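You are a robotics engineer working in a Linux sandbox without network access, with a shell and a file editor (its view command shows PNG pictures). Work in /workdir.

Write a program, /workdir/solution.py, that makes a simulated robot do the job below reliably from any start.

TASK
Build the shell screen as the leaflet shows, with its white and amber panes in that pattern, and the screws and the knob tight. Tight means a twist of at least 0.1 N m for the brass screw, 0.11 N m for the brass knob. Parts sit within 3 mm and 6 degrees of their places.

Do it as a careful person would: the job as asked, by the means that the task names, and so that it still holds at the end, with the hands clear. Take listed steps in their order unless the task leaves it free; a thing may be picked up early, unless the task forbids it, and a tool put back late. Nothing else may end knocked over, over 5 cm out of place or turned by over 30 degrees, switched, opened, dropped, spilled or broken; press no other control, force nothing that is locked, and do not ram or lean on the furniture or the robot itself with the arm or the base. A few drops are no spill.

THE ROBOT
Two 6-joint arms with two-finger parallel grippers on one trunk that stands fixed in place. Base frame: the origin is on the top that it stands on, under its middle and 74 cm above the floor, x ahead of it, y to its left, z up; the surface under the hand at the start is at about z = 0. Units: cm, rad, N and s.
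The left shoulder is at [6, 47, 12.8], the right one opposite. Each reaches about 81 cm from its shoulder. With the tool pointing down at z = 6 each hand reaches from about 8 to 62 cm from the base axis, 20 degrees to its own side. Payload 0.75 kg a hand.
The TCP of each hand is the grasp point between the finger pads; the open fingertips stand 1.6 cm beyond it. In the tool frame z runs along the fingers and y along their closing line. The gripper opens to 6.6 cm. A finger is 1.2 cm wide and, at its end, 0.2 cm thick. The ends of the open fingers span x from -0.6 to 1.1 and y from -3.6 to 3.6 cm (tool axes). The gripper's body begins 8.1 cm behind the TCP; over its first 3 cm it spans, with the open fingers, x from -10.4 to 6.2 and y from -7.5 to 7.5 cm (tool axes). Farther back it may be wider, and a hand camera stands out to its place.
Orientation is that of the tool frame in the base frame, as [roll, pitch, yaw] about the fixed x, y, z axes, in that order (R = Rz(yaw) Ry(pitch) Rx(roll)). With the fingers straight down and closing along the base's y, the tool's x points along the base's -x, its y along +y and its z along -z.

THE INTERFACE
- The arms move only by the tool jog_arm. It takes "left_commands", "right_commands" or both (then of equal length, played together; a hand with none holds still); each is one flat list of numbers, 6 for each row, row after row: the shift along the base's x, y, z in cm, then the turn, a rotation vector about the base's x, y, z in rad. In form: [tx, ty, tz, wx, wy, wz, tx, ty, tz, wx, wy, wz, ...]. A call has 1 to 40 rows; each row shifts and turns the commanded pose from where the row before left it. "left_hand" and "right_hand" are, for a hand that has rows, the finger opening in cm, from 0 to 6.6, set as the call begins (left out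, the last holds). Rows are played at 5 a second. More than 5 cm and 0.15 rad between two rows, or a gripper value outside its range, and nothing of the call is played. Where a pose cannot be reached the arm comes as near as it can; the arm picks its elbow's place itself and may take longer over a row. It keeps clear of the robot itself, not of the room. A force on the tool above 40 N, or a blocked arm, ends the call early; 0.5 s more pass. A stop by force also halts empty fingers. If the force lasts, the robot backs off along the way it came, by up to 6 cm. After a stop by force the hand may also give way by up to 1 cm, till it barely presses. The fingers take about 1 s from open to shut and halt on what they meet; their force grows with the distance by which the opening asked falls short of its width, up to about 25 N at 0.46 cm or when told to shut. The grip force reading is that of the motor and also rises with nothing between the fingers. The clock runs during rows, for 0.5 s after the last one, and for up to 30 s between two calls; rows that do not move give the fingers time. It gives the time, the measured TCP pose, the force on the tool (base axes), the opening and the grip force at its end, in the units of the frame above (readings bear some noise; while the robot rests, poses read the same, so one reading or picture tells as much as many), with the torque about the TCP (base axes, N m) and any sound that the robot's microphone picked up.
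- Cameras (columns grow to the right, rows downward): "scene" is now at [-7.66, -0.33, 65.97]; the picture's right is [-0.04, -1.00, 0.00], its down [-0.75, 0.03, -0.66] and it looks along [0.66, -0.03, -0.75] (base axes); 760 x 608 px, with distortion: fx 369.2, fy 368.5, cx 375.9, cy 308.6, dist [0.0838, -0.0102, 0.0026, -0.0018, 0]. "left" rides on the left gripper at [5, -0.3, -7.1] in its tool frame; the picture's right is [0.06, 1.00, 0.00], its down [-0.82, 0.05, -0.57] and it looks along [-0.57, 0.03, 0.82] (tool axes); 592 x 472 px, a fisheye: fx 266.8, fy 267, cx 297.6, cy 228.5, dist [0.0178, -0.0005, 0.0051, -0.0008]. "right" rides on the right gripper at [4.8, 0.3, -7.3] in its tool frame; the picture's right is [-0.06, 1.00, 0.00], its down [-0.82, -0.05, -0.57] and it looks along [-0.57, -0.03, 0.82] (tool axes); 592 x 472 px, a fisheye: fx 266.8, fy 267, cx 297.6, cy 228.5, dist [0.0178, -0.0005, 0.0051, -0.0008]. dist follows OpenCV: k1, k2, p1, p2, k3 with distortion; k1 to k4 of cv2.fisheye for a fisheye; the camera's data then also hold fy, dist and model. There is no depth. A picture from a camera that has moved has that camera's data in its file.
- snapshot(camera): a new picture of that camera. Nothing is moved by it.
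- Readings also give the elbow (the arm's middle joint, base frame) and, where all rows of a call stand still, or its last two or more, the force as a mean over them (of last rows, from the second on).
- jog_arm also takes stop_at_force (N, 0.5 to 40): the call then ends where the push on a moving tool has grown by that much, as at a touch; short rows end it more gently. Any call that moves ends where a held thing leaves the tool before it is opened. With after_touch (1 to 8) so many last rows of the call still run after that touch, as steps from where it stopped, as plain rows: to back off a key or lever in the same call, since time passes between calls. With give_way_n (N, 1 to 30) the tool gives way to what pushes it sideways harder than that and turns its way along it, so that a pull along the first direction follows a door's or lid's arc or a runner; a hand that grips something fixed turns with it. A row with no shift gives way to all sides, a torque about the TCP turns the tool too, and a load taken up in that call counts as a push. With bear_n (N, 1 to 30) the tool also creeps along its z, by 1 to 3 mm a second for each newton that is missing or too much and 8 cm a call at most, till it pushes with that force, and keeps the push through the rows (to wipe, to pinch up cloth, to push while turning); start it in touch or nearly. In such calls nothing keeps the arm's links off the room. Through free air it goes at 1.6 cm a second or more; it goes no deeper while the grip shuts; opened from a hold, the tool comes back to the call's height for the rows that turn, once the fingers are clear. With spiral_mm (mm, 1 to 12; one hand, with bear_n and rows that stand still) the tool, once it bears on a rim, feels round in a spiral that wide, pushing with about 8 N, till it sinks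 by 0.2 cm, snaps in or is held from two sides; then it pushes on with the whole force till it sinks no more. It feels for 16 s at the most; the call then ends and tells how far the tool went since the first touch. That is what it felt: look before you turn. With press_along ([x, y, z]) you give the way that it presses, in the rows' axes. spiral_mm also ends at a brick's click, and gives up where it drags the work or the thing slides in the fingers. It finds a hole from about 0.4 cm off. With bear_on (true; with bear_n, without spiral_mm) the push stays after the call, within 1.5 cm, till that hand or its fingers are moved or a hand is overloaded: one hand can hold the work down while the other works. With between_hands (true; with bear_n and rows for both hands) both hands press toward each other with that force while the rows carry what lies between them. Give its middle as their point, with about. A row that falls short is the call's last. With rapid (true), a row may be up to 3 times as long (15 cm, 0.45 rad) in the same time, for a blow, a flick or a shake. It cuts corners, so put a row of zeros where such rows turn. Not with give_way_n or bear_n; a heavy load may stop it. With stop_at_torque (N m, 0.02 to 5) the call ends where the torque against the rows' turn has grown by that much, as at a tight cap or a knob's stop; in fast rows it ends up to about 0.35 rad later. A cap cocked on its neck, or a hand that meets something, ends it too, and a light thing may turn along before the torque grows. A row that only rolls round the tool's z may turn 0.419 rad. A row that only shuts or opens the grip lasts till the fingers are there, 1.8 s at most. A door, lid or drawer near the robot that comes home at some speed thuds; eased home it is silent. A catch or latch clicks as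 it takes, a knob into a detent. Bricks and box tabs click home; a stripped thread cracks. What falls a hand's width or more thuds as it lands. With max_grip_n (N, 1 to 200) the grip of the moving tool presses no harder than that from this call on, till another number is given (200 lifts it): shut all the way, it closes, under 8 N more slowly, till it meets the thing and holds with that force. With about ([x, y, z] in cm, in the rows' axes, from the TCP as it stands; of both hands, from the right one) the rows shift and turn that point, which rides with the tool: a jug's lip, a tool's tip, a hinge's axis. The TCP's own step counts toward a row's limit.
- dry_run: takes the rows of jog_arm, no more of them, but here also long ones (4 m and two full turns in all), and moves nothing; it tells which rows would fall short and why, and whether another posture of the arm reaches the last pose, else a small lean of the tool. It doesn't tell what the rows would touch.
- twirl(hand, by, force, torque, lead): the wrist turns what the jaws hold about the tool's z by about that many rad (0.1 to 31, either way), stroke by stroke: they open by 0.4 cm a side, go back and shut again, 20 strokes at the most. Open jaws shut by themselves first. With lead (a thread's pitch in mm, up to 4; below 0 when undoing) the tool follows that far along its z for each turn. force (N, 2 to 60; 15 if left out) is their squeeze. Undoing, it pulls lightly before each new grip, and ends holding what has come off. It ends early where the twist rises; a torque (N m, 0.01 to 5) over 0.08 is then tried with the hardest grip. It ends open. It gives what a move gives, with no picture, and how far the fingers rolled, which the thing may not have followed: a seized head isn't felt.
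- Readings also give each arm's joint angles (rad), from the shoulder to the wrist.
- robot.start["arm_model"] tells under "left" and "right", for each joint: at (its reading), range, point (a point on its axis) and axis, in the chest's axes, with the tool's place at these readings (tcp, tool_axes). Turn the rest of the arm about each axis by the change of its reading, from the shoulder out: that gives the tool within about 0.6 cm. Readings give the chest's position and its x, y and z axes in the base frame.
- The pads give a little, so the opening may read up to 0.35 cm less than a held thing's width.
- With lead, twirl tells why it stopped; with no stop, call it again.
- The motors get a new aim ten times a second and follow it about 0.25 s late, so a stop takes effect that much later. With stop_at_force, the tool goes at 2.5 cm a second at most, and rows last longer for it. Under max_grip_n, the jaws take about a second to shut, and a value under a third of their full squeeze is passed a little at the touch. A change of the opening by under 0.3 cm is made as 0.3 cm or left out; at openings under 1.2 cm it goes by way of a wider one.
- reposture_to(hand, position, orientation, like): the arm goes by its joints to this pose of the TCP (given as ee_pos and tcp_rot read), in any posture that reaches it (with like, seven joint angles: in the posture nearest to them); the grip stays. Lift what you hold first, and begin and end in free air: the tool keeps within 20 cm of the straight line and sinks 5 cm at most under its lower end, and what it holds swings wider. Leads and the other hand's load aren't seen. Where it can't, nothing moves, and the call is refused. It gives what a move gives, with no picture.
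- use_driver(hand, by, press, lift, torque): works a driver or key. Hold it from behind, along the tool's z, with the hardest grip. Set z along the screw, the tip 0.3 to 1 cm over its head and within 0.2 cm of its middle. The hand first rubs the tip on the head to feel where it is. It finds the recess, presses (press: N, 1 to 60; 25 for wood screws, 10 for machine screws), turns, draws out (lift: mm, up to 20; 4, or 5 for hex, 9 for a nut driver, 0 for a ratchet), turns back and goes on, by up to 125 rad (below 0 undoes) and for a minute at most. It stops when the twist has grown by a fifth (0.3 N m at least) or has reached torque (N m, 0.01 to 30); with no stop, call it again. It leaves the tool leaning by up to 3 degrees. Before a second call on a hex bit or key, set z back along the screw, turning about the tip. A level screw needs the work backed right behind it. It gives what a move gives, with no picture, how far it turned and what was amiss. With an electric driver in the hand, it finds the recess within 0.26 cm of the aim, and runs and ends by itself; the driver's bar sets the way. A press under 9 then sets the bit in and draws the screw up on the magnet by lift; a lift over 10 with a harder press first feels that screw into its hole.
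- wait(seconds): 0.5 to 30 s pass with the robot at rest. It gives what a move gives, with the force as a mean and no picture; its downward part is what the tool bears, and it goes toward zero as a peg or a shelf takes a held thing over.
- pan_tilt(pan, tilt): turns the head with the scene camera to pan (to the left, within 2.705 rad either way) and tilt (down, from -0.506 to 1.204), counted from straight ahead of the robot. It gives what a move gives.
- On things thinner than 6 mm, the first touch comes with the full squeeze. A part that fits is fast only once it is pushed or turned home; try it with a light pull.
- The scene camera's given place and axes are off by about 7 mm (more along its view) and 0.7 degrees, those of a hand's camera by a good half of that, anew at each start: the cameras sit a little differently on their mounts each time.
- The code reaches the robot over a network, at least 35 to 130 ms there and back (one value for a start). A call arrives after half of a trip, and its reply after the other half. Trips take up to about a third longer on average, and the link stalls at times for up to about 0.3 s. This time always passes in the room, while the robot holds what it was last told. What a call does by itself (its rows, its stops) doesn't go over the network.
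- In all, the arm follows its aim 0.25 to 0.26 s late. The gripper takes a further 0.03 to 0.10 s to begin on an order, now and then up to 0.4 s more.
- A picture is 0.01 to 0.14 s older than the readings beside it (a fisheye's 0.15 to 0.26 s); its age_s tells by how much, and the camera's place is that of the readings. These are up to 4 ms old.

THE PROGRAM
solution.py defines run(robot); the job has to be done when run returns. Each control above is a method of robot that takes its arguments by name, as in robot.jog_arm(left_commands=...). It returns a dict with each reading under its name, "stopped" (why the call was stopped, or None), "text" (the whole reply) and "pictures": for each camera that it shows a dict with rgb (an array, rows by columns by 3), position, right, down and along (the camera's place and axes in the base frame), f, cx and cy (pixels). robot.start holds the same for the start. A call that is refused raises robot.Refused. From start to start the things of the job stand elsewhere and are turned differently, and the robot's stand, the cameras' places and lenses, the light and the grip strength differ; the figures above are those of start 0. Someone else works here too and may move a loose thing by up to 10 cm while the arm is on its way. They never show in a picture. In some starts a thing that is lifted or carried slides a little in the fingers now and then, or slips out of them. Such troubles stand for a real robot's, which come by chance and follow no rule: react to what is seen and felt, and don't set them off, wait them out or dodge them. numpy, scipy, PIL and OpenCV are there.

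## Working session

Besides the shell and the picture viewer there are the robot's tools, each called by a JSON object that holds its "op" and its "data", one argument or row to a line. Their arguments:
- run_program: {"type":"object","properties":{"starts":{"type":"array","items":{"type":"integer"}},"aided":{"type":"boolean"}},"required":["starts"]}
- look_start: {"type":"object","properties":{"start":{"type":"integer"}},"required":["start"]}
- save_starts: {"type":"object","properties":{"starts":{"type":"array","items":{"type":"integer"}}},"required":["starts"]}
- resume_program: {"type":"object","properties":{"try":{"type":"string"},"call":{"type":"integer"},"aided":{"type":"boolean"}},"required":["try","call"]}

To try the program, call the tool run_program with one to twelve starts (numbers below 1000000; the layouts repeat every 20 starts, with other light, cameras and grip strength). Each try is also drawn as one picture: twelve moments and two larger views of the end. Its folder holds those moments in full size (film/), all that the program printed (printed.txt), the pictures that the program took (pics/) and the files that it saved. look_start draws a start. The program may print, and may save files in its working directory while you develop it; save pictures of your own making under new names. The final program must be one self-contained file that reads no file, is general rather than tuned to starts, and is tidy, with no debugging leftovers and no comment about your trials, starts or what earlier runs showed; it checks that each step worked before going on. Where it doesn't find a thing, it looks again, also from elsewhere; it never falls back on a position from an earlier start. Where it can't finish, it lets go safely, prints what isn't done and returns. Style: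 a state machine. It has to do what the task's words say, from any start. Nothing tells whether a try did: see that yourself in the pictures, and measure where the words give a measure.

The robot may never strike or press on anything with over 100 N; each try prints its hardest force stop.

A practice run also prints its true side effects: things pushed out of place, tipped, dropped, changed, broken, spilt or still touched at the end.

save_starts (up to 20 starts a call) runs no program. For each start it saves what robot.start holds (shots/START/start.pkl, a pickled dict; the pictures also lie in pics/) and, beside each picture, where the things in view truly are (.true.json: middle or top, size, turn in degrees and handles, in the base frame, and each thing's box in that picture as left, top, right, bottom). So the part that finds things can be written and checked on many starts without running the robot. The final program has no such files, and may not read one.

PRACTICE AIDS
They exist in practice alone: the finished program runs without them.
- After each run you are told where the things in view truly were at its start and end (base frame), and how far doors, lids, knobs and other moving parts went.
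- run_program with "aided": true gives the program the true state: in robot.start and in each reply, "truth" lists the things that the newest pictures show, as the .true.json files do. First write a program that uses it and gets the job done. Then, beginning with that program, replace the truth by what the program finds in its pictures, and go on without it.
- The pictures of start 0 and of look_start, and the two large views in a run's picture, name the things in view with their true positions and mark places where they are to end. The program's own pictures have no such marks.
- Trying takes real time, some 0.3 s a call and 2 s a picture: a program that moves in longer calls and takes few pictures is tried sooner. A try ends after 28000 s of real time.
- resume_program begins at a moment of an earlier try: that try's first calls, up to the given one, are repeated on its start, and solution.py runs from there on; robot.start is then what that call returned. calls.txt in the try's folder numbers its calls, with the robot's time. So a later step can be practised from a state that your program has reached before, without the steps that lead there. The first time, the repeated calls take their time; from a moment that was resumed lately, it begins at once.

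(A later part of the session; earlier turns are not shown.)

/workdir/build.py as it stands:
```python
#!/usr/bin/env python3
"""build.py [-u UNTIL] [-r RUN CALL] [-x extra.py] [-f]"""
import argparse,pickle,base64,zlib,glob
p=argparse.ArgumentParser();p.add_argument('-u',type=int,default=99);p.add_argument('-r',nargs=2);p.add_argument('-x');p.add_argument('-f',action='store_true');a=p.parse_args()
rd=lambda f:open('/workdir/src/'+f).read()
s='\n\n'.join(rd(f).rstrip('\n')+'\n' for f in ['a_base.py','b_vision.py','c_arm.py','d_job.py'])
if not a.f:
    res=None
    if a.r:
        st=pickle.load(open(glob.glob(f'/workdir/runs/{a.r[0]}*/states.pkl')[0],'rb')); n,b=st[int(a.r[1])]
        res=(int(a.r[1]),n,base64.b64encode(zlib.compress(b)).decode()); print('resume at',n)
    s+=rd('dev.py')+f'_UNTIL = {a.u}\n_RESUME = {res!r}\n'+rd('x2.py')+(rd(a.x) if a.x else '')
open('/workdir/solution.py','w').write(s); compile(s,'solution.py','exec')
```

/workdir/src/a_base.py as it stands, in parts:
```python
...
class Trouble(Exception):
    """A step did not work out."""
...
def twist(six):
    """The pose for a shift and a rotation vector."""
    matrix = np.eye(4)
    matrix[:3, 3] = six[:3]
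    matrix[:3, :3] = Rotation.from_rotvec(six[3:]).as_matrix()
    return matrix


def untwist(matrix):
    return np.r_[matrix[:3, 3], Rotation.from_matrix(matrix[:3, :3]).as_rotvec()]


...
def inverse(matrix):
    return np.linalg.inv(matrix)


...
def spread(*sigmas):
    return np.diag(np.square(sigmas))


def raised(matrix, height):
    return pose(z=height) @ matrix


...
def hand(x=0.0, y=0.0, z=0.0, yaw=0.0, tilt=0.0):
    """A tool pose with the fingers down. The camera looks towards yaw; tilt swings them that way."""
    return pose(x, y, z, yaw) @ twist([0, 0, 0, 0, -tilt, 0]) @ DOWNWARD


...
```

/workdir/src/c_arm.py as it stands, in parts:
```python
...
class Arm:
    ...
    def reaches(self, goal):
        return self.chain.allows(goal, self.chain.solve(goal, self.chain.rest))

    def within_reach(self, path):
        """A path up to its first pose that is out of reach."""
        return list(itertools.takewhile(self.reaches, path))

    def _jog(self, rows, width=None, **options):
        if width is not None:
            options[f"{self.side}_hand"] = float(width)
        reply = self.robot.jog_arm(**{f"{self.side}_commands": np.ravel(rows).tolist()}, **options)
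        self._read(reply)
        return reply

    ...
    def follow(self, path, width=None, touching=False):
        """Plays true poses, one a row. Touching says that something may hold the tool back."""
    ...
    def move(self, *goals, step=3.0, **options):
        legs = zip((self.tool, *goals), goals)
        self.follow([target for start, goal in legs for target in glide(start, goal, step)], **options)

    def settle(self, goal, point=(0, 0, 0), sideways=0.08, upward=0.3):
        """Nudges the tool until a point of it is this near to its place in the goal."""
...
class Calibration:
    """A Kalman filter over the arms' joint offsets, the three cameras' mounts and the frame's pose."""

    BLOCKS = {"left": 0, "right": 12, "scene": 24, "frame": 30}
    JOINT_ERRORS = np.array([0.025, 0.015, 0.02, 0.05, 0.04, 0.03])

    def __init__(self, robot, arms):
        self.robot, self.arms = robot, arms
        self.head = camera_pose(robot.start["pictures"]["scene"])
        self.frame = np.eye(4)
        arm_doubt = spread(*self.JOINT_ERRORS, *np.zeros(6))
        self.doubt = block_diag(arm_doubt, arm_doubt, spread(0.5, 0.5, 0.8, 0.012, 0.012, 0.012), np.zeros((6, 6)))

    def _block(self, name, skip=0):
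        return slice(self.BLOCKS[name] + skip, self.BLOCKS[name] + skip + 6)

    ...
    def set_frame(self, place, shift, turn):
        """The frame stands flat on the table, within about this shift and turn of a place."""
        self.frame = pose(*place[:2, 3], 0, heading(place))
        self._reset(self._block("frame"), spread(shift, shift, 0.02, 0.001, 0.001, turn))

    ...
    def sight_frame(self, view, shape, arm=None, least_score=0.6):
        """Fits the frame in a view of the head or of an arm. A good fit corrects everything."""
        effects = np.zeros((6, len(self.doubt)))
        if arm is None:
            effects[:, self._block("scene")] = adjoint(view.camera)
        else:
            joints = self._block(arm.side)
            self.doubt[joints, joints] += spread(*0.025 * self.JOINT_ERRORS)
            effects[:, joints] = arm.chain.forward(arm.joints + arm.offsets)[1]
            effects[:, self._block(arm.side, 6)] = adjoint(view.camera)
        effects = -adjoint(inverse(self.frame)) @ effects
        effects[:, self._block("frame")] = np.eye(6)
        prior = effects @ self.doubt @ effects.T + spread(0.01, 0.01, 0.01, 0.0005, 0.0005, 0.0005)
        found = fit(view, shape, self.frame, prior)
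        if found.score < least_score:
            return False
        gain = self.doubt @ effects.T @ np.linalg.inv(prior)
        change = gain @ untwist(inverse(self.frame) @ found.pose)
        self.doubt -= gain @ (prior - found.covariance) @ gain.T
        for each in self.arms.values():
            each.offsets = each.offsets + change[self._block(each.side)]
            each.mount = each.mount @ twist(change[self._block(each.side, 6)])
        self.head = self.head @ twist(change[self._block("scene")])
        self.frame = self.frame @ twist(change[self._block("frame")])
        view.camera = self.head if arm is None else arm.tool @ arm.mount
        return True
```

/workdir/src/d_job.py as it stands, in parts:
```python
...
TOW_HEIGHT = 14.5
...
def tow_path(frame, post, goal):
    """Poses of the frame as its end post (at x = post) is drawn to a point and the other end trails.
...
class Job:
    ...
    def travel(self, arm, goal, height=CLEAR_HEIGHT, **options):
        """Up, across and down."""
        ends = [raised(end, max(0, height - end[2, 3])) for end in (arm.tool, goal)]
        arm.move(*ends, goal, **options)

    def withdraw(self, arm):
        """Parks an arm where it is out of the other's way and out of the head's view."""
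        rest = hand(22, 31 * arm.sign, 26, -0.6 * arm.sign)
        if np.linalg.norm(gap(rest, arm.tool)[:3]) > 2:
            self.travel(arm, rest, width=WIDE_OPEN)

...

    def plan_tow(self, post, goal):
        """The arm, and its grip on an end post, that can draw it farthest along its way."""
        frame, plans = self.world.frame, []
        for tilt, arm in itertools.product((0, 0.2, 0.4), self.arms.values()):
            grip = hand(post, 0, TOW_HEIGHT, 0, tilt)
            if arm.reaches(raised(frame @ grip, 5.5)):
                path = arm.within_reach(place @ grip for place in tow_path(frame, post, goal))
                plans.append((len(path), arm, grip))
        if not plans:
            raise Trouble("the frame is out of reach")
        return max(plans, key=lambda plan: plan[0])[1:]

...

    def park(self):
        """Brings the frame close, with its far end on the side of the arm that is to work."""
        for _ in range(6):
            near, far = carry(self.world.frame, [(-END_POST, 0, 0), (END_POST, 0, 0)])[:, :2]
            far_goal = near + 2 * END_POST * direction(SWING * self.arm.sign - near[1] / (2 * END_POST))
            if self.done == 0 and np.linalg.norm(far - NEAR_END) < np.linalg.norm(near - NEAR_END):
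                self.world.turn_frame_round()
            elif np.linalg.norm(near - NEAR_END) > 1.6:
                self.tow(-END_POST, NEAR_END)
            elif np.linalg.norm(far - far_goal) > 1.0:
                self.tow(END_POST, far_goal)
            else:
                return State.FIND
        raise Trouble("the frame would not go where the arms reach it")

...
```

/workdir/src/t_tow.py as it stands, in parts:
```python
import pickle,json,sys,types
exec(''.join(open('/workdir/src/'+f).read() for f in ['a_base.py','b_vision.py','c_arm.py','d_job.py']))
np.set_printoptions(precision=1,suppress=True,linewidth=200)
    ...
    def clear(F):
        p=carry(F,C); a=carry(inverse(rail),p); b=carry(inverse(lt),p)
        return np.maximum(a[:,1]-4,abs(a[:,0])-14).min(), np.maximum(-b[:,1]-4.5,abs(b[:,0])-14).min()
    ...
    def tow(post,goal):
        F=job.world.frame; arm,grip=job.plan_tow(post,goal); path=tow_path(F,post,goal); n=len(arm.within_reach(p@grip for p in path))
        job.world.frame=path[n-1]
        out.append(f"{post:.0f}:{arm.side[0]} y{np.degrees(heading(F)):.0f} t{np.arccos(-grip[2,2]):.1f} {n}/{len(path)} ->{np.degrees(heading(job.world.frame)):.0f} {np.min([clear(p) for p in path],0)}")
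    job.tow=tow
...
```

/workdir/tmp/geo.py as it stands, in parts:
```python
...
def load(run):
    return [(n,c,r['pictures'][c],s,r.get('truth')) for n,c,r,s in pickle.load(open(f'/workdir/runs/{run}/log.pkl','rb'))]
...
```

{"op": "run_program", "data": {
  "starts": [3],
  "aided": true
}}

```text
start 3: the program ran to its end; ended at 88 s after 44 calls; force stops 0; side effects: none; picture: runs/007_start3/film.png
truly, at the start (base frame, cm): screen frame middle [32.9, -2.7, 8.4], turned 91.0 degrees; white pane middle [22.3, 29.7, 3.4], turned -87.0 degrees; amber pane middle [34.2, 30.4, 3.4], turned -87.0 degrees; white pane middle [26.2, 29.9, 3.4], turned -87.0 degrees; amber pane middle [38.2, 30.6, 3.4], turned -87.0 degrees; white pane middle [30.2, 30.1, 3.4], turned -87.0 degrees; amber pane middle [42.2, 30.8, 3.4], turned -87.0 degrees; grooved post middle [26.9, 18.9, 8.3], turned -87.0 degrees; grooved post middle [38.9, 19.6, 8.3], turned -87.0 degrees; cross bar middle [34.6, -29.5, 1.2], turned -90.0 degrees; cross bar middle [29.8, -29.2, 1.2], turned -99.0 degrees; cross bar middle [25.0, -28.8, 1.2], turned -92.0 degrees; top rail middle [33.1, -22.6, 1.9], turned -4.0 degrees; brass screw middle [41.6, -36.2, 1.4], turned -94.0 degrees; brass screw middle [41.4, -39.7, 1.4], turned -94.0 degrees; brass knob middle [41.6, -30.0, 1.8], turned -94.0 degrees
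truly, at the end (base frame, cm): screen frame middle [23.9, 2.0, 8.4], turned -172.0 degrees; white pane middle [22.3, 29.7, 3.4], turned -87.0 degrees; amber pane middle [34.2, 30.4, 3.4], turned -87.0 degrees; white pane middle [26.2, 29.9, 3.4], turned -87.0 degrees; amber pane middle [38.2, 30.6, 3.4], turned -87.0 degrees; white pane middle [30.2, 30.1, 3.4], turned -87.0 degrees; amber pane middle [42.2, 30.8, 3.4], turned -87.0 degrees; grooved post middle [26.9, 18.9, 8.3], turned -87.0 degrees; grooved post middle [38.9, 19.6, 8.3], turned -87.0 degrees; cross bar middle [34.6, -29.5, 1.2], turned -90.0 degrees; cross bar middle [29.8, -29.2, 1.2], turned -99.0 degrees; cross bar middle [25.0, -28.8, 1.2], turned -92.0 degrees; top rail middle [33.1, -22.6, 1.9], turned -4.0 degrees; brass screw middle [41.6, -36.2, 1.4], turned -94.0 degrees; brass knob middle [41.6, -30.0, 1.8], turned -94.0 degrees; pane rack middle [32.5, 25.8, 1.2], turned -87.0 degrees
-0.01 -0.04|0.0 0.1 0.0] sd [0.02 0.01 0.02|0.0 0.1 0.0]
   #30 left -> (32.68,7.95,14.51|-0.0,0.0,-88.3) err [-0.30 0.39 -0.75|1.0 1.1 -0.1] F [1.6, -2.5, 4.6] w 4.98 
   #31 left -> (32.68,7.95,14.51|-0.0,0.0,-88.3) err [0.00 -0.06 -0.04|-0.1 -0.0 0.1] F [-0.7, 0.1, -5.0] w 4.98 
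   #33 left -> (12.50,0.00,14.50|-0.0,-0.0,-26.1) err [0.27 -0.00 0.07|1.6 -1.7 -0.1] F [0.8, 12.8, -1.0] w 1.57 T
   #35 left -> (12.57,-0.11,20.16|1.9,-0.4,-26.2) err [0.15 -0.24 0.19|1.2 -1.2 0.1] F [-2.6, 15.2, -6.5] w 4.98 
   #36 fit FRAME score 0.88 at (22.11,-4.17,-0.08|0.1,0.1,-26.4) moved [-0.39 -0.16 -0.08|0.1 0.1 -0.2] sd [0.02 0.01 0.03|0.1 0.1 0.1]
   #37 left -> (22.00,31.00,26.00|0.0,-0.0,-34.4) err [0.16 -0.23 0.95|-0.3 -1.1 0.1] F [4.4, -6.1, 4.3] w 6.58 
   #38 right -> (31.47,-8.84,19.99|0.0,-11.5,-26.4) err [-0.09 -0.03 -0.57|-1.5 0.4 -0.2] F [-7.2, -11.6, -6.8] w 5.01 
   #39 fit FRAME score 0.93 at (21.93,-4.32,0.03|0.2,0.4,-26.5) moved [-0.15 -0.20 0.04|0.1 0.4 -0.1] sd [0.02 0.02 0.03|0.0 0.1 0.1]
   #40 right -> (31.38,-9.08,14.48|0.0,-11.4,-26.7) err [-0.14 -0.15 -0.44|-1.0 0.2 -0.1] F [1.2, 4.2, 3.5] w 5.01 
   #41 right -> (31.38,-9.08,14.48|0.0,-11.4,-26.7) err [0.04 -0.08 -0.27|-0.5 0.2 -0.1] F [-1.1, -0.5, -5.0] w 5.01 
   #43 right -> (33.30,4.14,14.50|-0.0,-11.5,9.8) err [0.74 -0.45 -0.28|-0.5 0.5 -1.1] F [-8.5, -24.4, -3.6] w 1.6 T
   #44 right -> (33.30,4.14,19.47|-0.2,-10.4,9.6) err [0.00 0.00 -5.50|-0.0 0.0 -0.0] F [-6.5, -12.4, -3.3] w 4.98 
Traceback (most recent call last):
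  File "solution.py", line 1196, in run
    else: Job(robot).run()
          ~~~~~~~~~~~~~~^^
  File "solution.py", line 835, in run
    state = getattr(self, state.name.lower())()
  File "solution.py", line 1184, in g
    return f(job)
  File "solution.py", line 940, in park
    self.tow(END_POST, far_goal)
    ~~~~~~~~^^^^^^^^^^^^^^^^^^^^
  File "solution.py", line 926, in tow
    arm.move(raised(arm.tool, 5.5))
    ~~~~~~~~^^^^^^^^^^^^^^^^^^^^^^^
  File "solution.py", line 629, in move
    self.follow([target for start, goal in legs for target in glide(start, goal, step)], **options)
    ~~~~~~~~~~~^^^^^^^^^^^^^^^^^^^^^^^^^^^^^^^^^^^^^^^^^^^^^^^^^^^^^^^^^^^^^^^^^^^^^^^^^^^^^^^^^^^^
  File "solution.py", line 1139, in _follow
    try: _follow0(s, path, **kw)
         ~~~~~~~~^^^^^^^^^^^^^^^
  File "solution.py", line 616, in follow
    raise Trouble(f"the {self.side} arm cannot reach that far")
<run_path>.Trouble: the right arm cannot reach that far
calls 44 real 84
```

```bash
cd /workdir/src; python3 - <<'E'
p='d_job.py'; s=open(p).read()
a=s.index("    def plan_tow"); b=s.index("    def park")
s=s[:a]+'''    def tow_reach(self, arm, post, goal, poses):
        """As much of a tow as an arm can do, with all these poses (in the frame's axes) in reach."""
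        way = [self.world.frame, *tow_path(self.world.frame, post, goal)]
        return list(itertools.takewhile(lambda frame: all(arm.reaches(frame @ each) for each in poses), way))

    def tow(self, post, goal):
        """Draws the end post at x = post towards a point, with the arm and the grip that get farthest."""
        plans = [(arm, hand(post, 0, TOW_HEIGHT, 0, tilt), hand(post - 15 * tilt, 0, 20, 0, 1.6 * tilt))
                 for tilt in (0, 0.15, 0.3) for arm in self.arms.values()]
        arm, grip, over = max(plans, key=lambda plan: len(self.tow_reach(plan[0], post, goal, plan[1:])))
        self.travel(arm, self.world.frame @ over, height=20, width=5)
        self.sight_frame(arm)
        way = [frame @ grip for frame in self.tow_reach(arm, post, goal, (grip, over))]
        if not way:
            raise Trouble("the frame is out of reach")
        arm.move(raised(way[0], 1.5), way[0])
        arm.settle(way[0], sideways=0.15)
        arm.grip(0)
        if not 1.2 < arm.width < 1.9:
            raise Trouble("the fingers missed the frame's post")
        arm.follow(way, touching=True)
        self.world.set_frame(arm.tool @ inverse(grip), 0.6, 0.06)
        arm.grip(5)
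        arm.move(self.world.frame @ over)
        self.sight_frame(arm)
        self.withdraw(arm)

'''+s[b:]
open(p,'w').write(s)
p='c_arm.py'; s=open(p).read()
a=s.index("    def within_reach"); b=s.index("    def _jog")
s=s[:a]+s[b:]
open(p,'w').write(s)
p='t_tow.py'; s=open(p).read()
s=s.replace("F=job.world.frame; arm,grip=job.plan_tow(post,goal); path=tow_path(F,post,goal); n=len(arm.within_reach(p@grip for p in path))",
"F=job.world.frame; plans = [(arm, hand(post, 0, TOW_HEIGHT, 0, tilt), hand(post - 15 * tilt, 0, 20, 0, 1.6 * tilt)) for tilt in (0, 0.15, 0.3) for arm in job.arms.values()]; arm, grip, over = max(plans, key=lambda plan: len(job.tow_reach(plan[0], post, goal, plan[1:]))); path=tow_path(F,post,goal); n=len(job.tow_reach(arm,post,goal,(grip,over)))-1")
s=s.replace(" {np.min([clear(p) for p in path],0)}","")
open(p,'w').write(s)
E
time python3 t_tow.py; cd ..; ./build.py -u 5; cut -c1-200 runs/007_start3/printed.txt | head -50
```

```text
0 [14.3  6.7] -10:l y-4 t0.0 15/15 ->5 10:l y5 t0.0 3/3 ->11 | 10:l y11 t0.1 11/11 ->-11 |
1 [10.4  4.8] -10:l y-22 t0.0 17/17 ->0 10:l y0 t0.1 6/6 ->11 | 10:l y11 t0.1 11/11 ->-11 |
2 [4.  2.9] -10:l y25 t0.0 16/16 ->12 | 10:l y12 t0.1 11/11 ->-11 |
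3 [2.9 4.8] -10:l y-89 t0.0 29/29 ->-27 10:r y-27 t0.1 18/18 ->11 | 10:l y11 t0.1 11/11 ->-12 |
4 [8.2 4. ] -10:l y-87 t0.0 31/31 ->-21 10:r y-21 t0.1 15/15 ->11 | 10:l y11 t0.1 11/11 ->-12 |
5 [8.9 6. ] -10:l y2 t0.0 13/13 ->3 10:l y3 t0.0 4/4 ->11 | 10:l y11 t0.1 11/11 ->-11 |
6 [4.8 5.6] -10:l y-46 t0.0 14/14 ->-19 10:r y-19 t0.1 14/14 ->11 | 10:l y11 t0.1 11/11 ->-12 |
7 [4.2 4.5] -10:l y-75 t0.0 35/35 ->-13 10:r y-13 t0.1 11/11 ->11 | 10:l y11 t0.1 11/11 ->-11 |
8 [2.7 3.3] -10:l y-56 t0.0 27/27 ->-9 10:l y-9 t0.1 10/10 ->11 | 10:l y11 t0.1 11/11 ->-11 |
9 [4.1 3.9] -10:r y56 t0.0 31/31 ->-4 10:l y-4 t0.1 7/7 ->11 | 10:l y11 t0.1 11/11 ->-11 |
10 [ 9.2 10.9] -10:l y-2 t0.0 13/13 ->-8 10:l y-8 t0.1 9/9 ->11 | 10:l y11 t0.1 11/11 ->-11 |
11 [16.4  4.9] -10:l y-20 t0.0 18/18 ->1 10:l y1 t0.1 5/5 ->11 | 10:l y11 t0.1 11/11 ->-11 |
12 [3.9 3.9] -10:r y61 t0.0 25/25 ->9 | 10:l y9 t0.1 10/10 ->-11 |
13 [ 6.9 11.3] -10:l y-12 t0.0 10/10 ->-16 10:r y-16 t0.1 13/13 ->11 | 10:l y11 t0.1 11/11 ->-12 |
14 [ 6.5 11.6] -10:l y8 t0.0 17/17 ->5 10:l y5 t0.0 3/3 ->11 | 10:l y11 t0.1 11/11 ->-11 |
15 [ 6.9 11. ] -10:l y-27 t0.0 11/11 ->-17 10:r y-17 t0.1 13/13 ->11 | 10:l y11 t0.1 11/11 ->-12 |
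16 [2.2 4.8] -10:r y47 t0.0 19/19 ->9 | 10:l y9 t0.1 10/10 ->-11 |
17 [ 4.8 13.3] -10:r y4 t0.0 16/16 ->-12 10:r y-12 t0.1 11/11 ->11 | 10:l y11 t0.1 11/11 ->-11 |
18 [2.2 4.4] -10:r y29 t0.0 13/13 ->8 10:l y8 t0.0 2/2 ->11 | 10:l y11 t0.1 11/11 ->-11 |
19 [ 6.1 14. ] -10:r y-21 t0.0 18/18 ->-18 10:r y-18 t0.1 13/13 ->11 | 10:l y11 t0.1 11/11 ->-12 |
== #0 t=0 CALIBRATE step 0 post frame (0.00,0.00,0.00|0.0,0.0,0.0)
   #1 left -> (10.00,22.00,6.00|0.0,22.9,0.0) err [-0.29 0.35 0.12|0.3 -0.2 0.2] F [1.1, -1.1, 4.4] w 6.61 
   #6 left -> (22.00,31.00,26.00|0.0,-0.0,-34.4) err [0.16 -0.18 0.69|-1.4 -0.2 -0.6] F [1.5, -2.2, -2.7] w 6.58 
   #7 right -> (10.00,-22.00,6.00|0.0,22.9,0.0) err [-0.38 -0.51 0.01|-0.3 -0.2 0.1] F [0.1, 0.3, 4.7] w 6.61 
   #12 right -> (22.00,-31.00,26.00|0.0,-0.0,34.4) err [0.24 0.35 0.32|0.9 0.1 0.2] F [-0.4, 1.4, -3.6] w 6.61 
   #14 left -> (18.06,7.11,22.00|0.0,-25.8,-32.6) err [0.22 -0.20 -0.72|1.0 0.3 0.1] F [-0.8, 9.0, -2.3] w 6.58 
   #15 fit FRAME score 0.84 at (30.84,-2.72,-1.29|-4.0,-1.3,-87.6) moved [0.07 -2.38 -1.29|-4.0 -1.3 0.9] sd [0.03 0.04 0.05|0.2 0.2 0.1]
   #16 left -> (27.45,7.93,23.00|0.0,-5.7,-61.2) err [-0.19 0.02 -0.52|0.8 1.9 -0.2] F [-3.7, 5.7, -2.9] w 6.58 
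   #17 fit FRAME score 0.84 at (33.20,-2.33,0.14|-0.1,-0.2,-88.7) moved [-0.00 0.01 0.14|-0.1 -0.2 -0.1] sd [0.02 0.02 0.03|0.1 0.1 0.1]
   #18 left -> (33.19,15.41,27.00|0.0,-17.2,-89.9) err [0.18 -0.15 -0.11|0.0 1.3 -0.0] F [5.0, -6.1, 1.2] w 6.58 
   #19 fit FRAME score 0.89 at (33.14,-2.31,0.11|-0.0,-0.2,-88.4) moved [0.08 0.03 0.11|-0.0 -0.2 -0.0] sd [0.03 0.01 0.04|0.1 0.1 0.1]
   #20 left -> (22.00,31.00,26.00|0.0,-0.0,-34.4) err [-0.09 0.13 0.85|-0.4 -0.6 0.2] F [4.4, -5.4, 3.6] w 6.58 
   #21 right -> (17.52,-11.19,22.00|0.0,-25.8,30.3) err [0.08 0.09 -0.89|-1.3 0.2 0.3] F [-2.3, -9.6, -3.3] w 6.61 
   #22 fit FRAME score 0.92 at (31.02,-4.11,-1.70|-4.3,-2.0,-87.5) moved [1.93 -2.10 -1.70|-4.3 -2.1 0.8] sd [0.02 0.04 0.03|0.2 0.1 0.1]
   #23 right -> (26.87,-12.40,23.00|0.0,-5.7,58.9) err [-0.14 0.08 -0.48|-0.2 2.1 0.1] F [-6.6, -9.6, -6.9] w 6.61 
   #24 fit FRAME score 0.84 at (34.00,-1.90,0.04|0.6,0.7,-88.1) moved [-0.06 0.58 0.03|0.6 0.7 -0.2] sd [0.02 0.02 0.03|0.1 0.1 0.1]
   #25 right -> (32.30,-20.11,27.00|-0.0,-17.2,87.6) err [0.20 0.10 0.33|0.5 0.8 -0.1] F [3.9, 3.2, -2.3] w 6.61 
   #26 fit FRAME score 0.91 at (33.39,-2.36,0.02|0.2,0.1,-88.3) moved [0.04 0.28 0.01|0.2 0.2 -0.1] sd [0.03 0.01 0.04|0.1 0.1 0.1]
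   #27 right -> (22.00,-31.00,26.00|0.0,-0.0,34.4) err [-0.07 -0.06 0.80|0.8 -1.1 -0.5] F [6.2, 5.6, 5.0] w 6.61 
== #27 t=49 PARK step 0 post frame (33.02,-2.49,0.01|-0.0,-0.0,-88.3)
   #28 left -> (32.72,7.91,20.01|-0.0,-0.0,-88.3) err [0.10 0.03 -0.52|0.1 0.5 0.1] F [-7.5, 11.8, -5.4] w 4.98 
   #29 fit FRAME score 0.87 at (33.01,-2.40,-0.04|-0.0,0.1,-88.3) moved [-0.09 -0.01 -0.04|0.0 0.1 0.0] sd [0.02 0.01 0.02|0.0 0.1 0.0]
   #30 left -> (32.68,7.95,14.51|-0.0,0.0,-88.3) err [-0.30 0.39 -0.75|1.0 1.1 -0.1] F [1.6, -2.5, 4.6] w 4.98 
   #31 left -> (32.68,7.95,14.51|-0.0,0.0,-88.3) err [0.00 -0.06 -0.04|-0.1 -0.0 0.1] F [-0.7, 0.1, -5.0] w 4.98 
   #33 left -> (12.50,0.00,14.50|-0.0,-0.0,-26.1) err [0.27 -0.00 0.07|1.6 -1.7 -0.1] F [0.8, 12.8, -1.0] w 1.57 T
   #35 left -> (12.57,-0.11,20.16|1.9,-0.4,-26.2) err [0.15 -0.24 0.19|1.2 -1.2 0.1] F [-2.6, 15.2, -6.5] w 4.98 
   #36 fit FRAME score 0.88 at (22.11,-4.17,-0.08|0.1,0.1,-26.4) moved [-0.39 -0.16 -0.08|0.1 0.1 -0.2] sd [0.02 0.01 0.03|0.1 0.1 0.1]
   #37 left -> (22.00,31.00,26.00|0.0,-0.0,-34.4) err [0.16 -0.23 0.95|-0.3 -1.1 0.1] F [4.4, -6.1, 4.3] w 6.58 
   #38 right -> (31.47,-8.84,19.99|0.0,-11.5,-26.4) err [-0.09 -0.03 -0.57|-1.5 0.4 -0.2] F [-7.2, -11.6, -6.8] w 5.01 
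   #39 fit FRAME score 0.93 at (21.93,-4.32,0.03|0.2,0.4,-26.5) moved [-0.15 -0.20 0.04|0.1 0.4 -0.1] sd [0.02 0.02 0.03|0.0 0.1 0.1]
   #40 right -> (31.38,-9.08,14.48|0.0,-11.4,-26.7) err [-0.14 -0.15 -0.44|-1.0 0.2 -0.1] F [1.2, 4.2, 3.5] w 5.01 
   #41 right -> (31.38,-9.08,14.48|0.0,-11.4,-26.7) err [0.04 -0.08 -0.27|-0.5 0.2 -0.1] F [-1.1, -0.5, -5.0] w 5.01 
   #43 right -> (33.30,4.14,14.50|-0.0,-11.5,9.8) err [0.74 -0.45 -0.28|-0.5 0.5 -1.1] F [-8.5, -24.4, -3.6] w 1.6 T
   #44 right -> (33.30,4.14,19.47|-0.2,-10.4,9.6) err [0.00 0.00 -5.50|-0.0 0.0 -0.0] F [-6.5, -12.4, -3.3] w 4.98 
Traceback (most recent call last):
  File "solution.py", line 1196, in run
    else: Job(robot).run()
          ~~~~~~~~~~~~~~^^
  File "solution.py", line 835, in run
    state = getattr(self, state.name.lower())()
  File "solution.py", line 1184, in g
    return f(job)
  File "solution.py", line 940, in park
    self.tow(END_POST, far_goal)
    ~~~~~~~~^^^^^^^^^^^^^^^^^^^^
  File "solution.py", line 926, in tow
    arm.move(raised(arm.tool, 5.5))
    ~~~~~~~~^^^^^^^^^^^^^^^^^^^^^^^
  File "solution.py", line 629, in move
    self.follow([target for start, goal in legs for target in glide(start, goal, step)], **options)
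real	0m12.771s
user	0m12.658s
sys	0m0.101s
```

```bash
cd /workdir/src; python3 - <<'E'
p='c_arm.py'; s=open(p).read()
a=s.index("        gain = self.doubt @ effects.T")
s=s[:a]+'''        gain = self.doubt @ effects.T @ np.linalg.inv(prior)
        self.doubt -= gain @ (prior - found.covariance) @ gain.T
        seen = inverse(view.camera) @ found.pose
        for _ in range(3):
            self._correct(gain @ untwist(inverse(self.frame) @ view.camera @ seen))
            view.camera = self.head if arm is None else arm.tool @ arm.mount
        return True

    def _correct(self, change):
        """Applies a change. The filter is linear, so a large one leaves some doubt behind."""
        for arm in self.arms.values():
            arm.offsets = arm.offsets + change[self._block(arm.side)]
            arm.mount = arm.mount @ twist(change[self._block(arm.side, 6)])
        self.head = self.head @ twist(change[self._block("scene")])
        self.frame = self.frame @ twist(change[self._block("frame")])
        self.doubt += spread(*0.08 * change)
'''
s=s.replace("JOINT_ERRORS = np.array([0.025, 0.015, 0.02, 0.05, 0.04, 0.03])","JOINT_ERRORS = np.array([0.025, 0.015, 0.02, 0.055, 0.04, 0.04])")
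open(p,'w').write(s)
E
cd ..; ./build.py -u 5
```

```text
(no output)
```

{"op": "run_program", "data": {
  "starts": [0],
  "aided": true
}}

```text
start 0: the program ran to its end; ended at 158 s after 100 calls; force stops 0; side effects: screen post0 is still touched; picture: runs/008_start0/film.png
truly, at the start (base frame, cm): screen frame middle [34.3, 2.7, 8.4], turned -4.0 degrees; white pane middle [24.2, 33.4, 3.4], turned -100.0 degrees; amber pane middle [36.1, 31.3, 3.4], turned -100.0 degrees; white pane middle [28.2, 32.7, 3.4], turned -100.0 degrees; amber pane middle [40.0, 30.6, 3.4], turned -100.0 degrees; white pane middle [32.1, 32.0, 3.4], turned -100.0 degrees; amber pane middle [43.9, 29.9, 3.4], turned -100.0 degrees; grooved post middle [26.2, 21.9, 8.3], turned -100.0 degrees; grooved post middle [38.0, 19.8, 8.3], turned -100.0 degrees; cross bar middle [35.1, -28.7, 1.2], turned -94.0 degrees; cross bar middle [30.3, -28.1, 1.2], turned -103.0 degrees; cross bar middle [25.6, -27.4, 1.2], turned -96.0 degrees; top rail middle [34.0, -21.7, 1.9], turned -8.0 degrees; brass screw middle [41.7, -35.8, 1.4], turned -98.0 degrees; brass screw middle [41.3, -39.3, 1.4], turned -98.0 degrees; brass knob middle [42.0, -29.6, 1.8], turned -98.0 degrees
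truly, at the end (base frame, cm): screen frame middle [23.6, 2.1, 8.4], turned 11.0 degrees; white pane middle [24.2, 33.5, 3.4], turned -100.0 degrees; amber pane middle [36.0, 31.3, 3.4], turned -100.0 degrees; white pane middle [28.2, 32.8, 3.4], turned -100.0 degrees; amber pane middle [40.0, 30.6, 3.4], turned -100.0 degrees; white pane middle [32.1, 32.0, 3.4], turned -100.0 degrees; grooved post middle [20.5, 1.6, 12.4], turned 11.0 degrees; grooved post middle [38.0, 19.8, 8.3], turned -100.0 degrees; cross bar middle [35.1, -28.7, 1.2], turned -94.0 degrees; cross bar middle [30.3, -28.1, 1.2], turned -103.0 degrees; cross bar middle [25.6, -27.4, 1.2], turned -96.0 degrees; top rail middle [34.0, -21.7, 1.9], turned -8.0 degrees; brass screw middle [41.7, -35.8, 1.4], turned -98.0 degrees; brass screw middle [41.3, -39.3, 1.4], turned -98.0 degrees; brass knob middle [42.0, -29.6, 1.8], turned -98.0 degrees; stubby screwdriver middle [28.6, -35.9, 2.1], turned -8.0 degrees
1.70,16.23|-0.0,-0.9,10.9) err [-0.07 0.15 1.36|-1.3 -0.3 -0.1] F [4.7, -10.7, 12.1] w 1.55 T
foot [-0.03 -0.19  2.97]
   #87 left -> (20.82,1.70,19.03|-0.0,-0.9,10.9) err [-0.10 -0.13 -0.01|-0.0 -0.1 -0.2] F [-5.0, 15.1, -7.1] w 1.55 
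   #88 left -> (20.82,1.70,18.13|-0.0,-0.9,10.9) err [-0.03 -0.04 -0.06|-0.0 0.2 0.0] F [4.8, -17.2, 4.7] w 1.55 
   #89 left -> (20.82,1.70,18.13|-0.0,-0.9,10.9) err [0.11 -0.03 -0.07|-0.1 -0.2 -0.0] F [4.8, -16.4, 4.0] w 1.55 
   #90 left -> (20.82,1.70,18.13|-0.0,-0.9,10.9) err [-0.04 0.00 -0.02|-0.1 -0.2 -0.1] F [0.8, -1.4, -4.2] w 1.55 
   #91 fit POST score 0.29 at (20.56,1.62,3.50|-0.2,-1.0,10.7) moved [0.00 0.00 -0.03|-0.0 -0.7 -0.0] sd [0.09 0.02 0.08|0.1 0.4 0.3]
   #91 fit FRAME score 0.88 at (23.83,2.27,0.00|-0.0,0.0,10.8) moved [-0.01 -0.01 0.00|-0.0 0.0 0.0] sd [0.02 0.01 0.02|0.0 0.1 0.0]
   #92 left -> (20.82,1.70,16.23|-0.0,-0.9,10.9) err [-0.06 0.21 1.32|-1.5 -0.3 -0.1] F [-2.2, 1.9, 15.3] w 1.55 T
foot [-0.01 -0.17  2.94]
   #93 left -> (20.82,1.70,19.03|-0.0,-0.9,10.9) err [-0.07 0.12 0.05|-0.2 -0.2 -0.1] F [-4.2, 15.5, -7.8] w 1.55 
   #94 left -> (20.82,1.70,18.13|-0.0,-0.9,10.9) err [-0.06 0.02 -0.28|0.4 0.0 0.1] F [-1.6, 4.4, 0.0] w 1.55 
   #95 left -> (20.82,1.70,18.13|-0.0,-0.9,10.9) err [0.10 -0.17 -0.03|-0.3 0.0 0.1] F [-1.2, 0.4, -5.6] w 1.55 
   #96 left -> (20.82,1.70,18.13|-0.0,-0.9,10.9) err [0.11 -0.05 -0.02|-0.0 -0.1 0.1] F [6.0, -15.5, 3.8] w 1.55 
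   #97 left -> (20.82,1.70,18.13|-0.0,-0.9,10.9) err [-0.03 0.00 -0.03|0.1 0.1 0.1] F [3.8, -9.1, 0.8] w 1.55 
   #98 fit POST score 0.34 at (20.52,1.68,3.52|0.0,-0.3,10.9) moved [0.04 0.01 -0.01|-0.1 -0.4 -0.0] sd [0.10 0.02 0.07|0.1 0.4 0.3]
   #98 fit FRAME score 0.89 at (23.84,2.29,0.00|0.0,0.0,10.8) moved [0.00 0.01 0.00|0.0 0.0 0.0] sd [0.02 0.01 0.02|0.0 0.1 0.0]
   #99 left -> (20.83,1.70,16.23|-0.0,-0.9,10.9) err [-0.09 0.13 1.33|-1.3 -0.3 -0.2] F [2.6, -10.8, 12.5] w 1.55 T
foot [-0.04 -0.2   2.94]
   #100 left -> (20.83,1.70,19.03|-0.0,-0.9,10.9) err [0.03 0.02 0.07|-0.3 0.0 0.1] F [-5.8, 14.9, -7.4] w 1.55 
Traceback (most recent call last):
  File "solution.py", line 1195, in run
    else: Job(robot).run()
          ~~~~~~~~~~~~~~^^
  File "solution.py", line 837, in run
    state = getattr(self, state.name.lower())()
  File "solution.py", line 1183, in g
    return f(job)
  File "solution.py", line 1063, in insert
    raise Trouble(f"the {kind.name} would not go in")
<run_path>.Trouble: the post would not go in
calls 100 real 174
```

```bash
cd /workdir; cat > tmp/fv.py <<'E'
"""fv.py RUN n1 n2 ... [-z zoom] [-c cols] [--raw] [--crop x0,y0,x1,y1 (rotated coords)] : pictures with fits"""
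import sys,pickle,glob,cv2,numpy as np,argparse
p=argparse.ArgumentParser();p.add_argument('run');p.add_argument('n',type=int,nargs='+');p.add_argument('-z',type=float,default=1);p.add_argument('-c',type=int,default=3);p.add_argument('--raw',action='store_true');p.add_argument('--both',action='store_true');p.add_argument('--crop');p.add_argument('-g',type=float,default=1);a=p.parse_args()
pics,log=pickle.load(open(glob.glob(f'/workdir/runs/{a.run}*/fits.pkl')[0],'rb'))
out=[]
for n in a.n:
  for raw in ((1,0) if a.both else (a.raw,)):
    q=pics[n]; im=cv2.imdecode(q['rgb'],1)[...,::-1].copy(); h,w=im.shape[:2]; fish=q['model']=='fisheye'
    im=(255*(im/255.)**(1/a.g)).astype(np.uint8)
    if fish: im=im[::-1,::-1]
    x0,y0,x1,y1=map(int,a.crop.split(',')) if a.crop else (0,0,w,h)
    im=cv2.resize(np.ascontiguousarray(im[y0:y1,x0:x1]),None,fx=a.z,fy=a.z,interpolation=cv2.INTER_CUBIC)
    if not raw:
      for g,f,s in q['marks']:
        for pts,c in ((f,(0,255,0) if s>.5 else (255,0,255)),):
            if fish: pts=[w-1,h-1]-pts
            for x,y in ((pts-[x0,y0]+.5)*a.z-.5).round().astype(int): cv2.circle(im,(int(x),int(y)),1 if a.z>2.5 else 0,c,-1)
    cv2.putText(im,str(n),(3,14),0,.5,(0,255,255),1); out.append(im)
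H=max(i.shape[0] for i in out);W=max(i.shape[1] for i in out);c=min(a.c,len(out))
M=np.zeros((H*((len(out)+c-1)//c),W*c,3),np.uint8)
for i,im in enumerate(out): M[i//c*H:i//c*H+im.shape[0],i%c*W:i%c*W+im.shape[1]]=im
cv2.imwrite('/workdir/tmp/a.png',M[...,::-1])
E
sed -n '/FIND step 0/,$p' runs/008_start0/printed.txt | cut -c1-170 | head -52
```

```text
== #50 t=94 FIND step 0 post frame (23.81,2.23,0.00|-0.0,0.0,10.9)
   #52 left -> (26.20,21.70,21.18|0.1,0.0,-101.5) err [-0.23 -0.03 0.01|1.3 2.7 -0.2] F [-0.4, -2.4, 5.1] w 4.6 
   #53 fit POST score 0.87 at (26.48,22.17,0.50|0.1,-0.2,-100.5) moved [-0.16 0.15 0.02|-0.0 -0.2 1.0] sd [0.06 0.05 0.07|0.2 0.2 1.0]
== #53 t=99 GRASP step 0 post frame (23.81,2.23,0.00|-0.0,0.0,10.9)
   #54 left -> (26.41,21.88,18.20|0.1,-0.2,-100.5) err [0.04 -0.14 0.01|0.4 1.1 -0.1] F [6.6, -9.0, 3.5] w 3.59 
   #55 fit POST score 0.89 at (26.45,22.17,0.53|0.1,-0.2,-100.2) moved [0.00 -0.03 0.03|0.0 -0.0 0.3] sd [0.09 0.04 0.05|0.1 0.3 0.7]
   #56 left -> (26.39,21.83,16.03|0.0,-0.0,-100.2) err [0.01 0.07 -0.03|0.1 0.7 -0.1] F [1.6, -1.2, 4.6] w 3.59 
   #57 left -> (26.39,21.83,15.23|0.0,-0.0,-100.2) err [-0.07 0.01 -0.05|0.0 0.2 -0.2] F [1.2, -1.8, 5.5] w 3.59 
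   #59 left -> (26.32,21.84,19.08|-0.5,0.2,-100.4) err [-0.01 -0.07 0.30|0.6 0.1 0.1] F [0.4, -0.3, -6.4] w 1.55 
   #60 fit POST score 0.49 at (26.19,22.61,4.80|-0.8,1.7,-100.4) moved [-0.18 0.01 0.04|0.0 0.9 -0.1] sd [0.04 0.02 0.07|0.1 0.2 0.3]
== #60 t=108 CARRY step 0 post frame (23.81,2.23,0.00|-0.0,0.0,10.9)
   #61 left -> (19.28,9.50,19.13|-0.0,-0.9,11.0) err [0.04 0.04 -0.27|2.1 -0.4 0.1] F [-2.8, 11.3, -5.6] w 1.55 
   #62 left -> (20.80,1.65,19.13|-0.0,-0.9,11.0) err [0.04 0.02 -0.23|1.4 0.2 0.2] F [-4.4, 14.6, -5.7] w 1.55 
   #63 fit POST score 0.23 at (20.46,1.95,4.25|1.5,-1.5,11.0) moved [-0.05 0.00 -0.04|0.1 -1.4 -0.0] sd [0.08 0.02 0.08|0.1 0.3 0.3]
   #63 fit FRAME score 0.89 at (23.82,2.26,0.01|-0.0,-0.0,10.8) moved [0.01 0.02 0.01|-0.0 -0.0 -0.1] sd [0.02 0.01 0.02|0.0 0.1 0.0]
== #63 t=115 INSERT step 0 post frame (23.81,2.26,0.00|-0.0,0.0,10.8)
   #64 left -> (20.80,1.68,18.13|-0.0,-0.9,10.9) err [-0.02 -0.12 -0.50|1.0 0.3 -0.4] F [5.1, -15.1, 7.0] w 1.55 
   #65 left -> (20.80,1.68,18.13|-0.0,-0.9,10.9) err [-0.01 -0.13 -0.50|0.8 0.2 0.0] F [4.8, -14.6, 3.5] w 1.55 
   #66 left -> (20.80,1.68,18.13|-0.0,-0.9,10.9) err [-0.02 -0.09 -0.45|0.7 0.2 0.2] F [5.9, -16.7, 4.1] w 1.55 
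   #67 left -> (20.80,1.68,18.13|-0.0,-0.9,10.9) err [-0.01 -0.07 -0.40|0.7 0.2 0.2] F [5.6, -16.1, 4.8] w 1.55 
   #68 left -> (20.80,1.68,18.13|-0.0,-0.9,10.9) err [-0.05 -0.02 -0.20|0.2 0.1 -0.2] F [4.8, -15.9, 4.0] w 1.55 
   #69 left -> (20.80,1.68,18.13|-0.0,-0.9,10.9) err [-0.05 -0.01 -0.19|0.2 0.1 -0.2] F [2.8, -8.4, 0.8] w 1.55 
   #70 fit POST score 0.38 at (20.48,1.68,3.29|0.1,-0.2,10.6) moved [0.03 0.01 -0.04|-0.1 -0.2 -0.0] sd [0.07 0.02 0.07|0.1 0.3 0.3]
   #70 fit FRAME score 0.88 at (23.85,2.27,0.01|-0.0,-0.0,10.8) moved [0.03 0.01 0.01|-0.0 -0.0 0.0] sd [0.02 0.01 0.02|0.0 0.1 0.0]
   #71 left -> (20.81,1.70,18.03|-0.0,-0.9,10.9) err [-0.08 -0.02 -0.08|0.2 0.1 -0.2] F [4.5, -12.8, 2.6] w 1.55 
   #72 left -> (20.81,1.70,18.03|-0.0,-0.9,10.9) err [0.07 -0.06 -0.13|0.0 -0.3 -0.2] F [5.0, -15.6, 4.4] w 1.55 
   #73 left -> (20.81,1.70,18.03|-0.0,-0.9,10.9) err [-0.14 0.14 -0.12|0.6 0.3 -0.2] F [2.8, -8.6, -0.7] w 1.55 
   #74 left -> (20.81,1.70,18.03|-0.0,-0.9,10.9) err [-0.02 0.12 -0.09|0.4 -0.1 0.0] F [3.1, -7.9, 0.1] w 1.55 
   #75 left -> (20.81,1.70,18.03|-0.0,-0.9,10.9) err [0.05 -0.11 -0.01|-0.4 0.0 -0.0] F [1.6, -4.7, -2.3] w 1.55 
   #76 left -> (20.81,1.70,16.23|-0.0,-0.9,10.9) err [-0.11 -0.08 1.35|-1.6 -0.8 -0.2] F [2.9, -7.1, 24.1] w 1.55 T
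foot [-0.01 -0.5   2.96]
   #77 left -> (20.81,1.70,19.03|-0.0,-0.9,10.9) err [-0.05 -0.14 0.11|0.1 -0.2 0.0] F [-7.0, 14.2, -6.5] w 1.55 
   #78 left -> (20.81,1.70,18.13|-0.0,-0.9,10.9) err [-0.07 -0.11 -0.19|0.1 0.2 -0.0] F [4.5, -17.1, 4.4] w 1.55 
   #79 left -> (20.81,1.70,18.13|-0.0,-0.9,10.9) err [0.01 -0.09 -0.14|0.1 -0.2 0.0] F [5.5, -15.5, 4.2] w 1.55 
   #80 left -> (20.81,1.70,18.13|-0.0,-0.9,10.9) err [-0.05 0.04 -0.10|0.3 0.0 -0.0] F [1.4, -7.4, -2.2] w 1.55 
   #81 left -> (20.81,1.70,18.13|-0.0,-0.9,10.9) err [-0.05 0.04 -0.08|0.3 0.0 -0.0] F [1.4, -6.6, -1.0] w 1.55 
   #82 left -> (20.81,1.70,18.13|-0.0,-0.9,10.9) err [-0.05 0.05 -0.05|0.3 0.0 -0.0] F [2.1, -6.3, -0.5] w 1.55 
   #83 left -> (20.81,1.70,18.13|-0.0,-0.9,10.9) err [0.01 -0.11 -0.04|-0.3 -0.1 0.0] F [4.6, -15.8, 3.8] w 1.55 
   #84 fit POST score 0.34 at (20.55,1.46,3.61|-0.2,-0.1,10.8) moved [-0.02 0.01 0.09|0.1 -0.1 -0.1] sd [0.07 0.02 0.06|0.1 0.3 0.3]
   #84 fit FRAME score 0.89 at (23.83,2.28,0.02|-0.0,0.0,10.8) moved [0.01 -0.00 0.01|-0.0 -0.0 -0.0] sd [0.02 0.01 0.02|0.0 0.1 0.0]
   #85 left -> (20.82,1.70,18.03|-0.0,-0.9,10.9) err [0.02 -0.01 -0.01|-0.1 0.2 0.0] F [4.7, -15.6, 2.6] w 1.55 
   #86 left -> (20.82,1.70,16.23|-0.0,-0.9,10.9) err [-0.07 0.15 1.36|-1.3 -0.3 -0.1] F [4.7, -10.7, 12.1] w 1.55 T
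foot [-0.03 -0.19  2.97]
   #87 left -> (20.82,1.70,19.03|-0.0,-0.9,10.9) err [-0.10 -0.13 -0.01|-0.0 -0.1 -0.2] F [-5.0, 15.1, -7.1] w 1.55 
   #88 left -> (20.82,1.70,18.13|-0.0,-0.9,10.9) err [-0.03 -0.04 -0.06|-0.0 0.2 0.0] F [4.8, -17.2, 4.7] w 1.55 
   #89 left -> (20.82,1.70,18.13|-0.0,-0.9,10.9) err [0.11 -0.03 -0.07|-0.1 -0.2 -0.0] F [4.8, -16.4, 4.0] w 1.55 
   #90 left -> (20.82,1.70,18.13|-0.0,-0.9,10.9) err [-0.04 0.00 -0.02|-0.1 -0.2 -0.1] F [0.8, -1.4, -4.2] w 1.55 
   #91 fit POST score 0.29 at (20.56,1.62,3.50|-0.2,-1.0,10.7) moved [0.00 0.00 -0.03|-0.0 -0.7 -0.0] sd [0.09 0.02 0.08|0.1 0.4 0.3]
   #91 fit FRAME score 0.88 at (23.83,2.27,0.00|-0.0,0.0,10.8) moved [-0.01 -0.01 0.00|-0.0 0.0 0.0] sd [0.02 0.01 0.02|0.0 0.1 0.0]
   #92 left -> (20.82,1.70,16.23|-0.0,-0.9,10.9) err [-0.06 0.21 1.32|-1.5 -0.3 -0.1] F [-2.2, 1.9, 15.3] w 1.55 T
foot [-0.01 -0.17  2.94]
   #93 left -> (20.82,1.70,19.03|-0.0,-0.9,10.9) err [-0.07 0.12 0.05|-0.2 -0.2 -0.1] F [-4.2, 15.5, -7.8] w 1.55 
```

```bash
cd /workdir; python3 tmp/fv.py 008 60 63 91 --both -z 3.2 --crop 215,205,385,435 -c 3 -g 1.7
```

```text
(no output)
```

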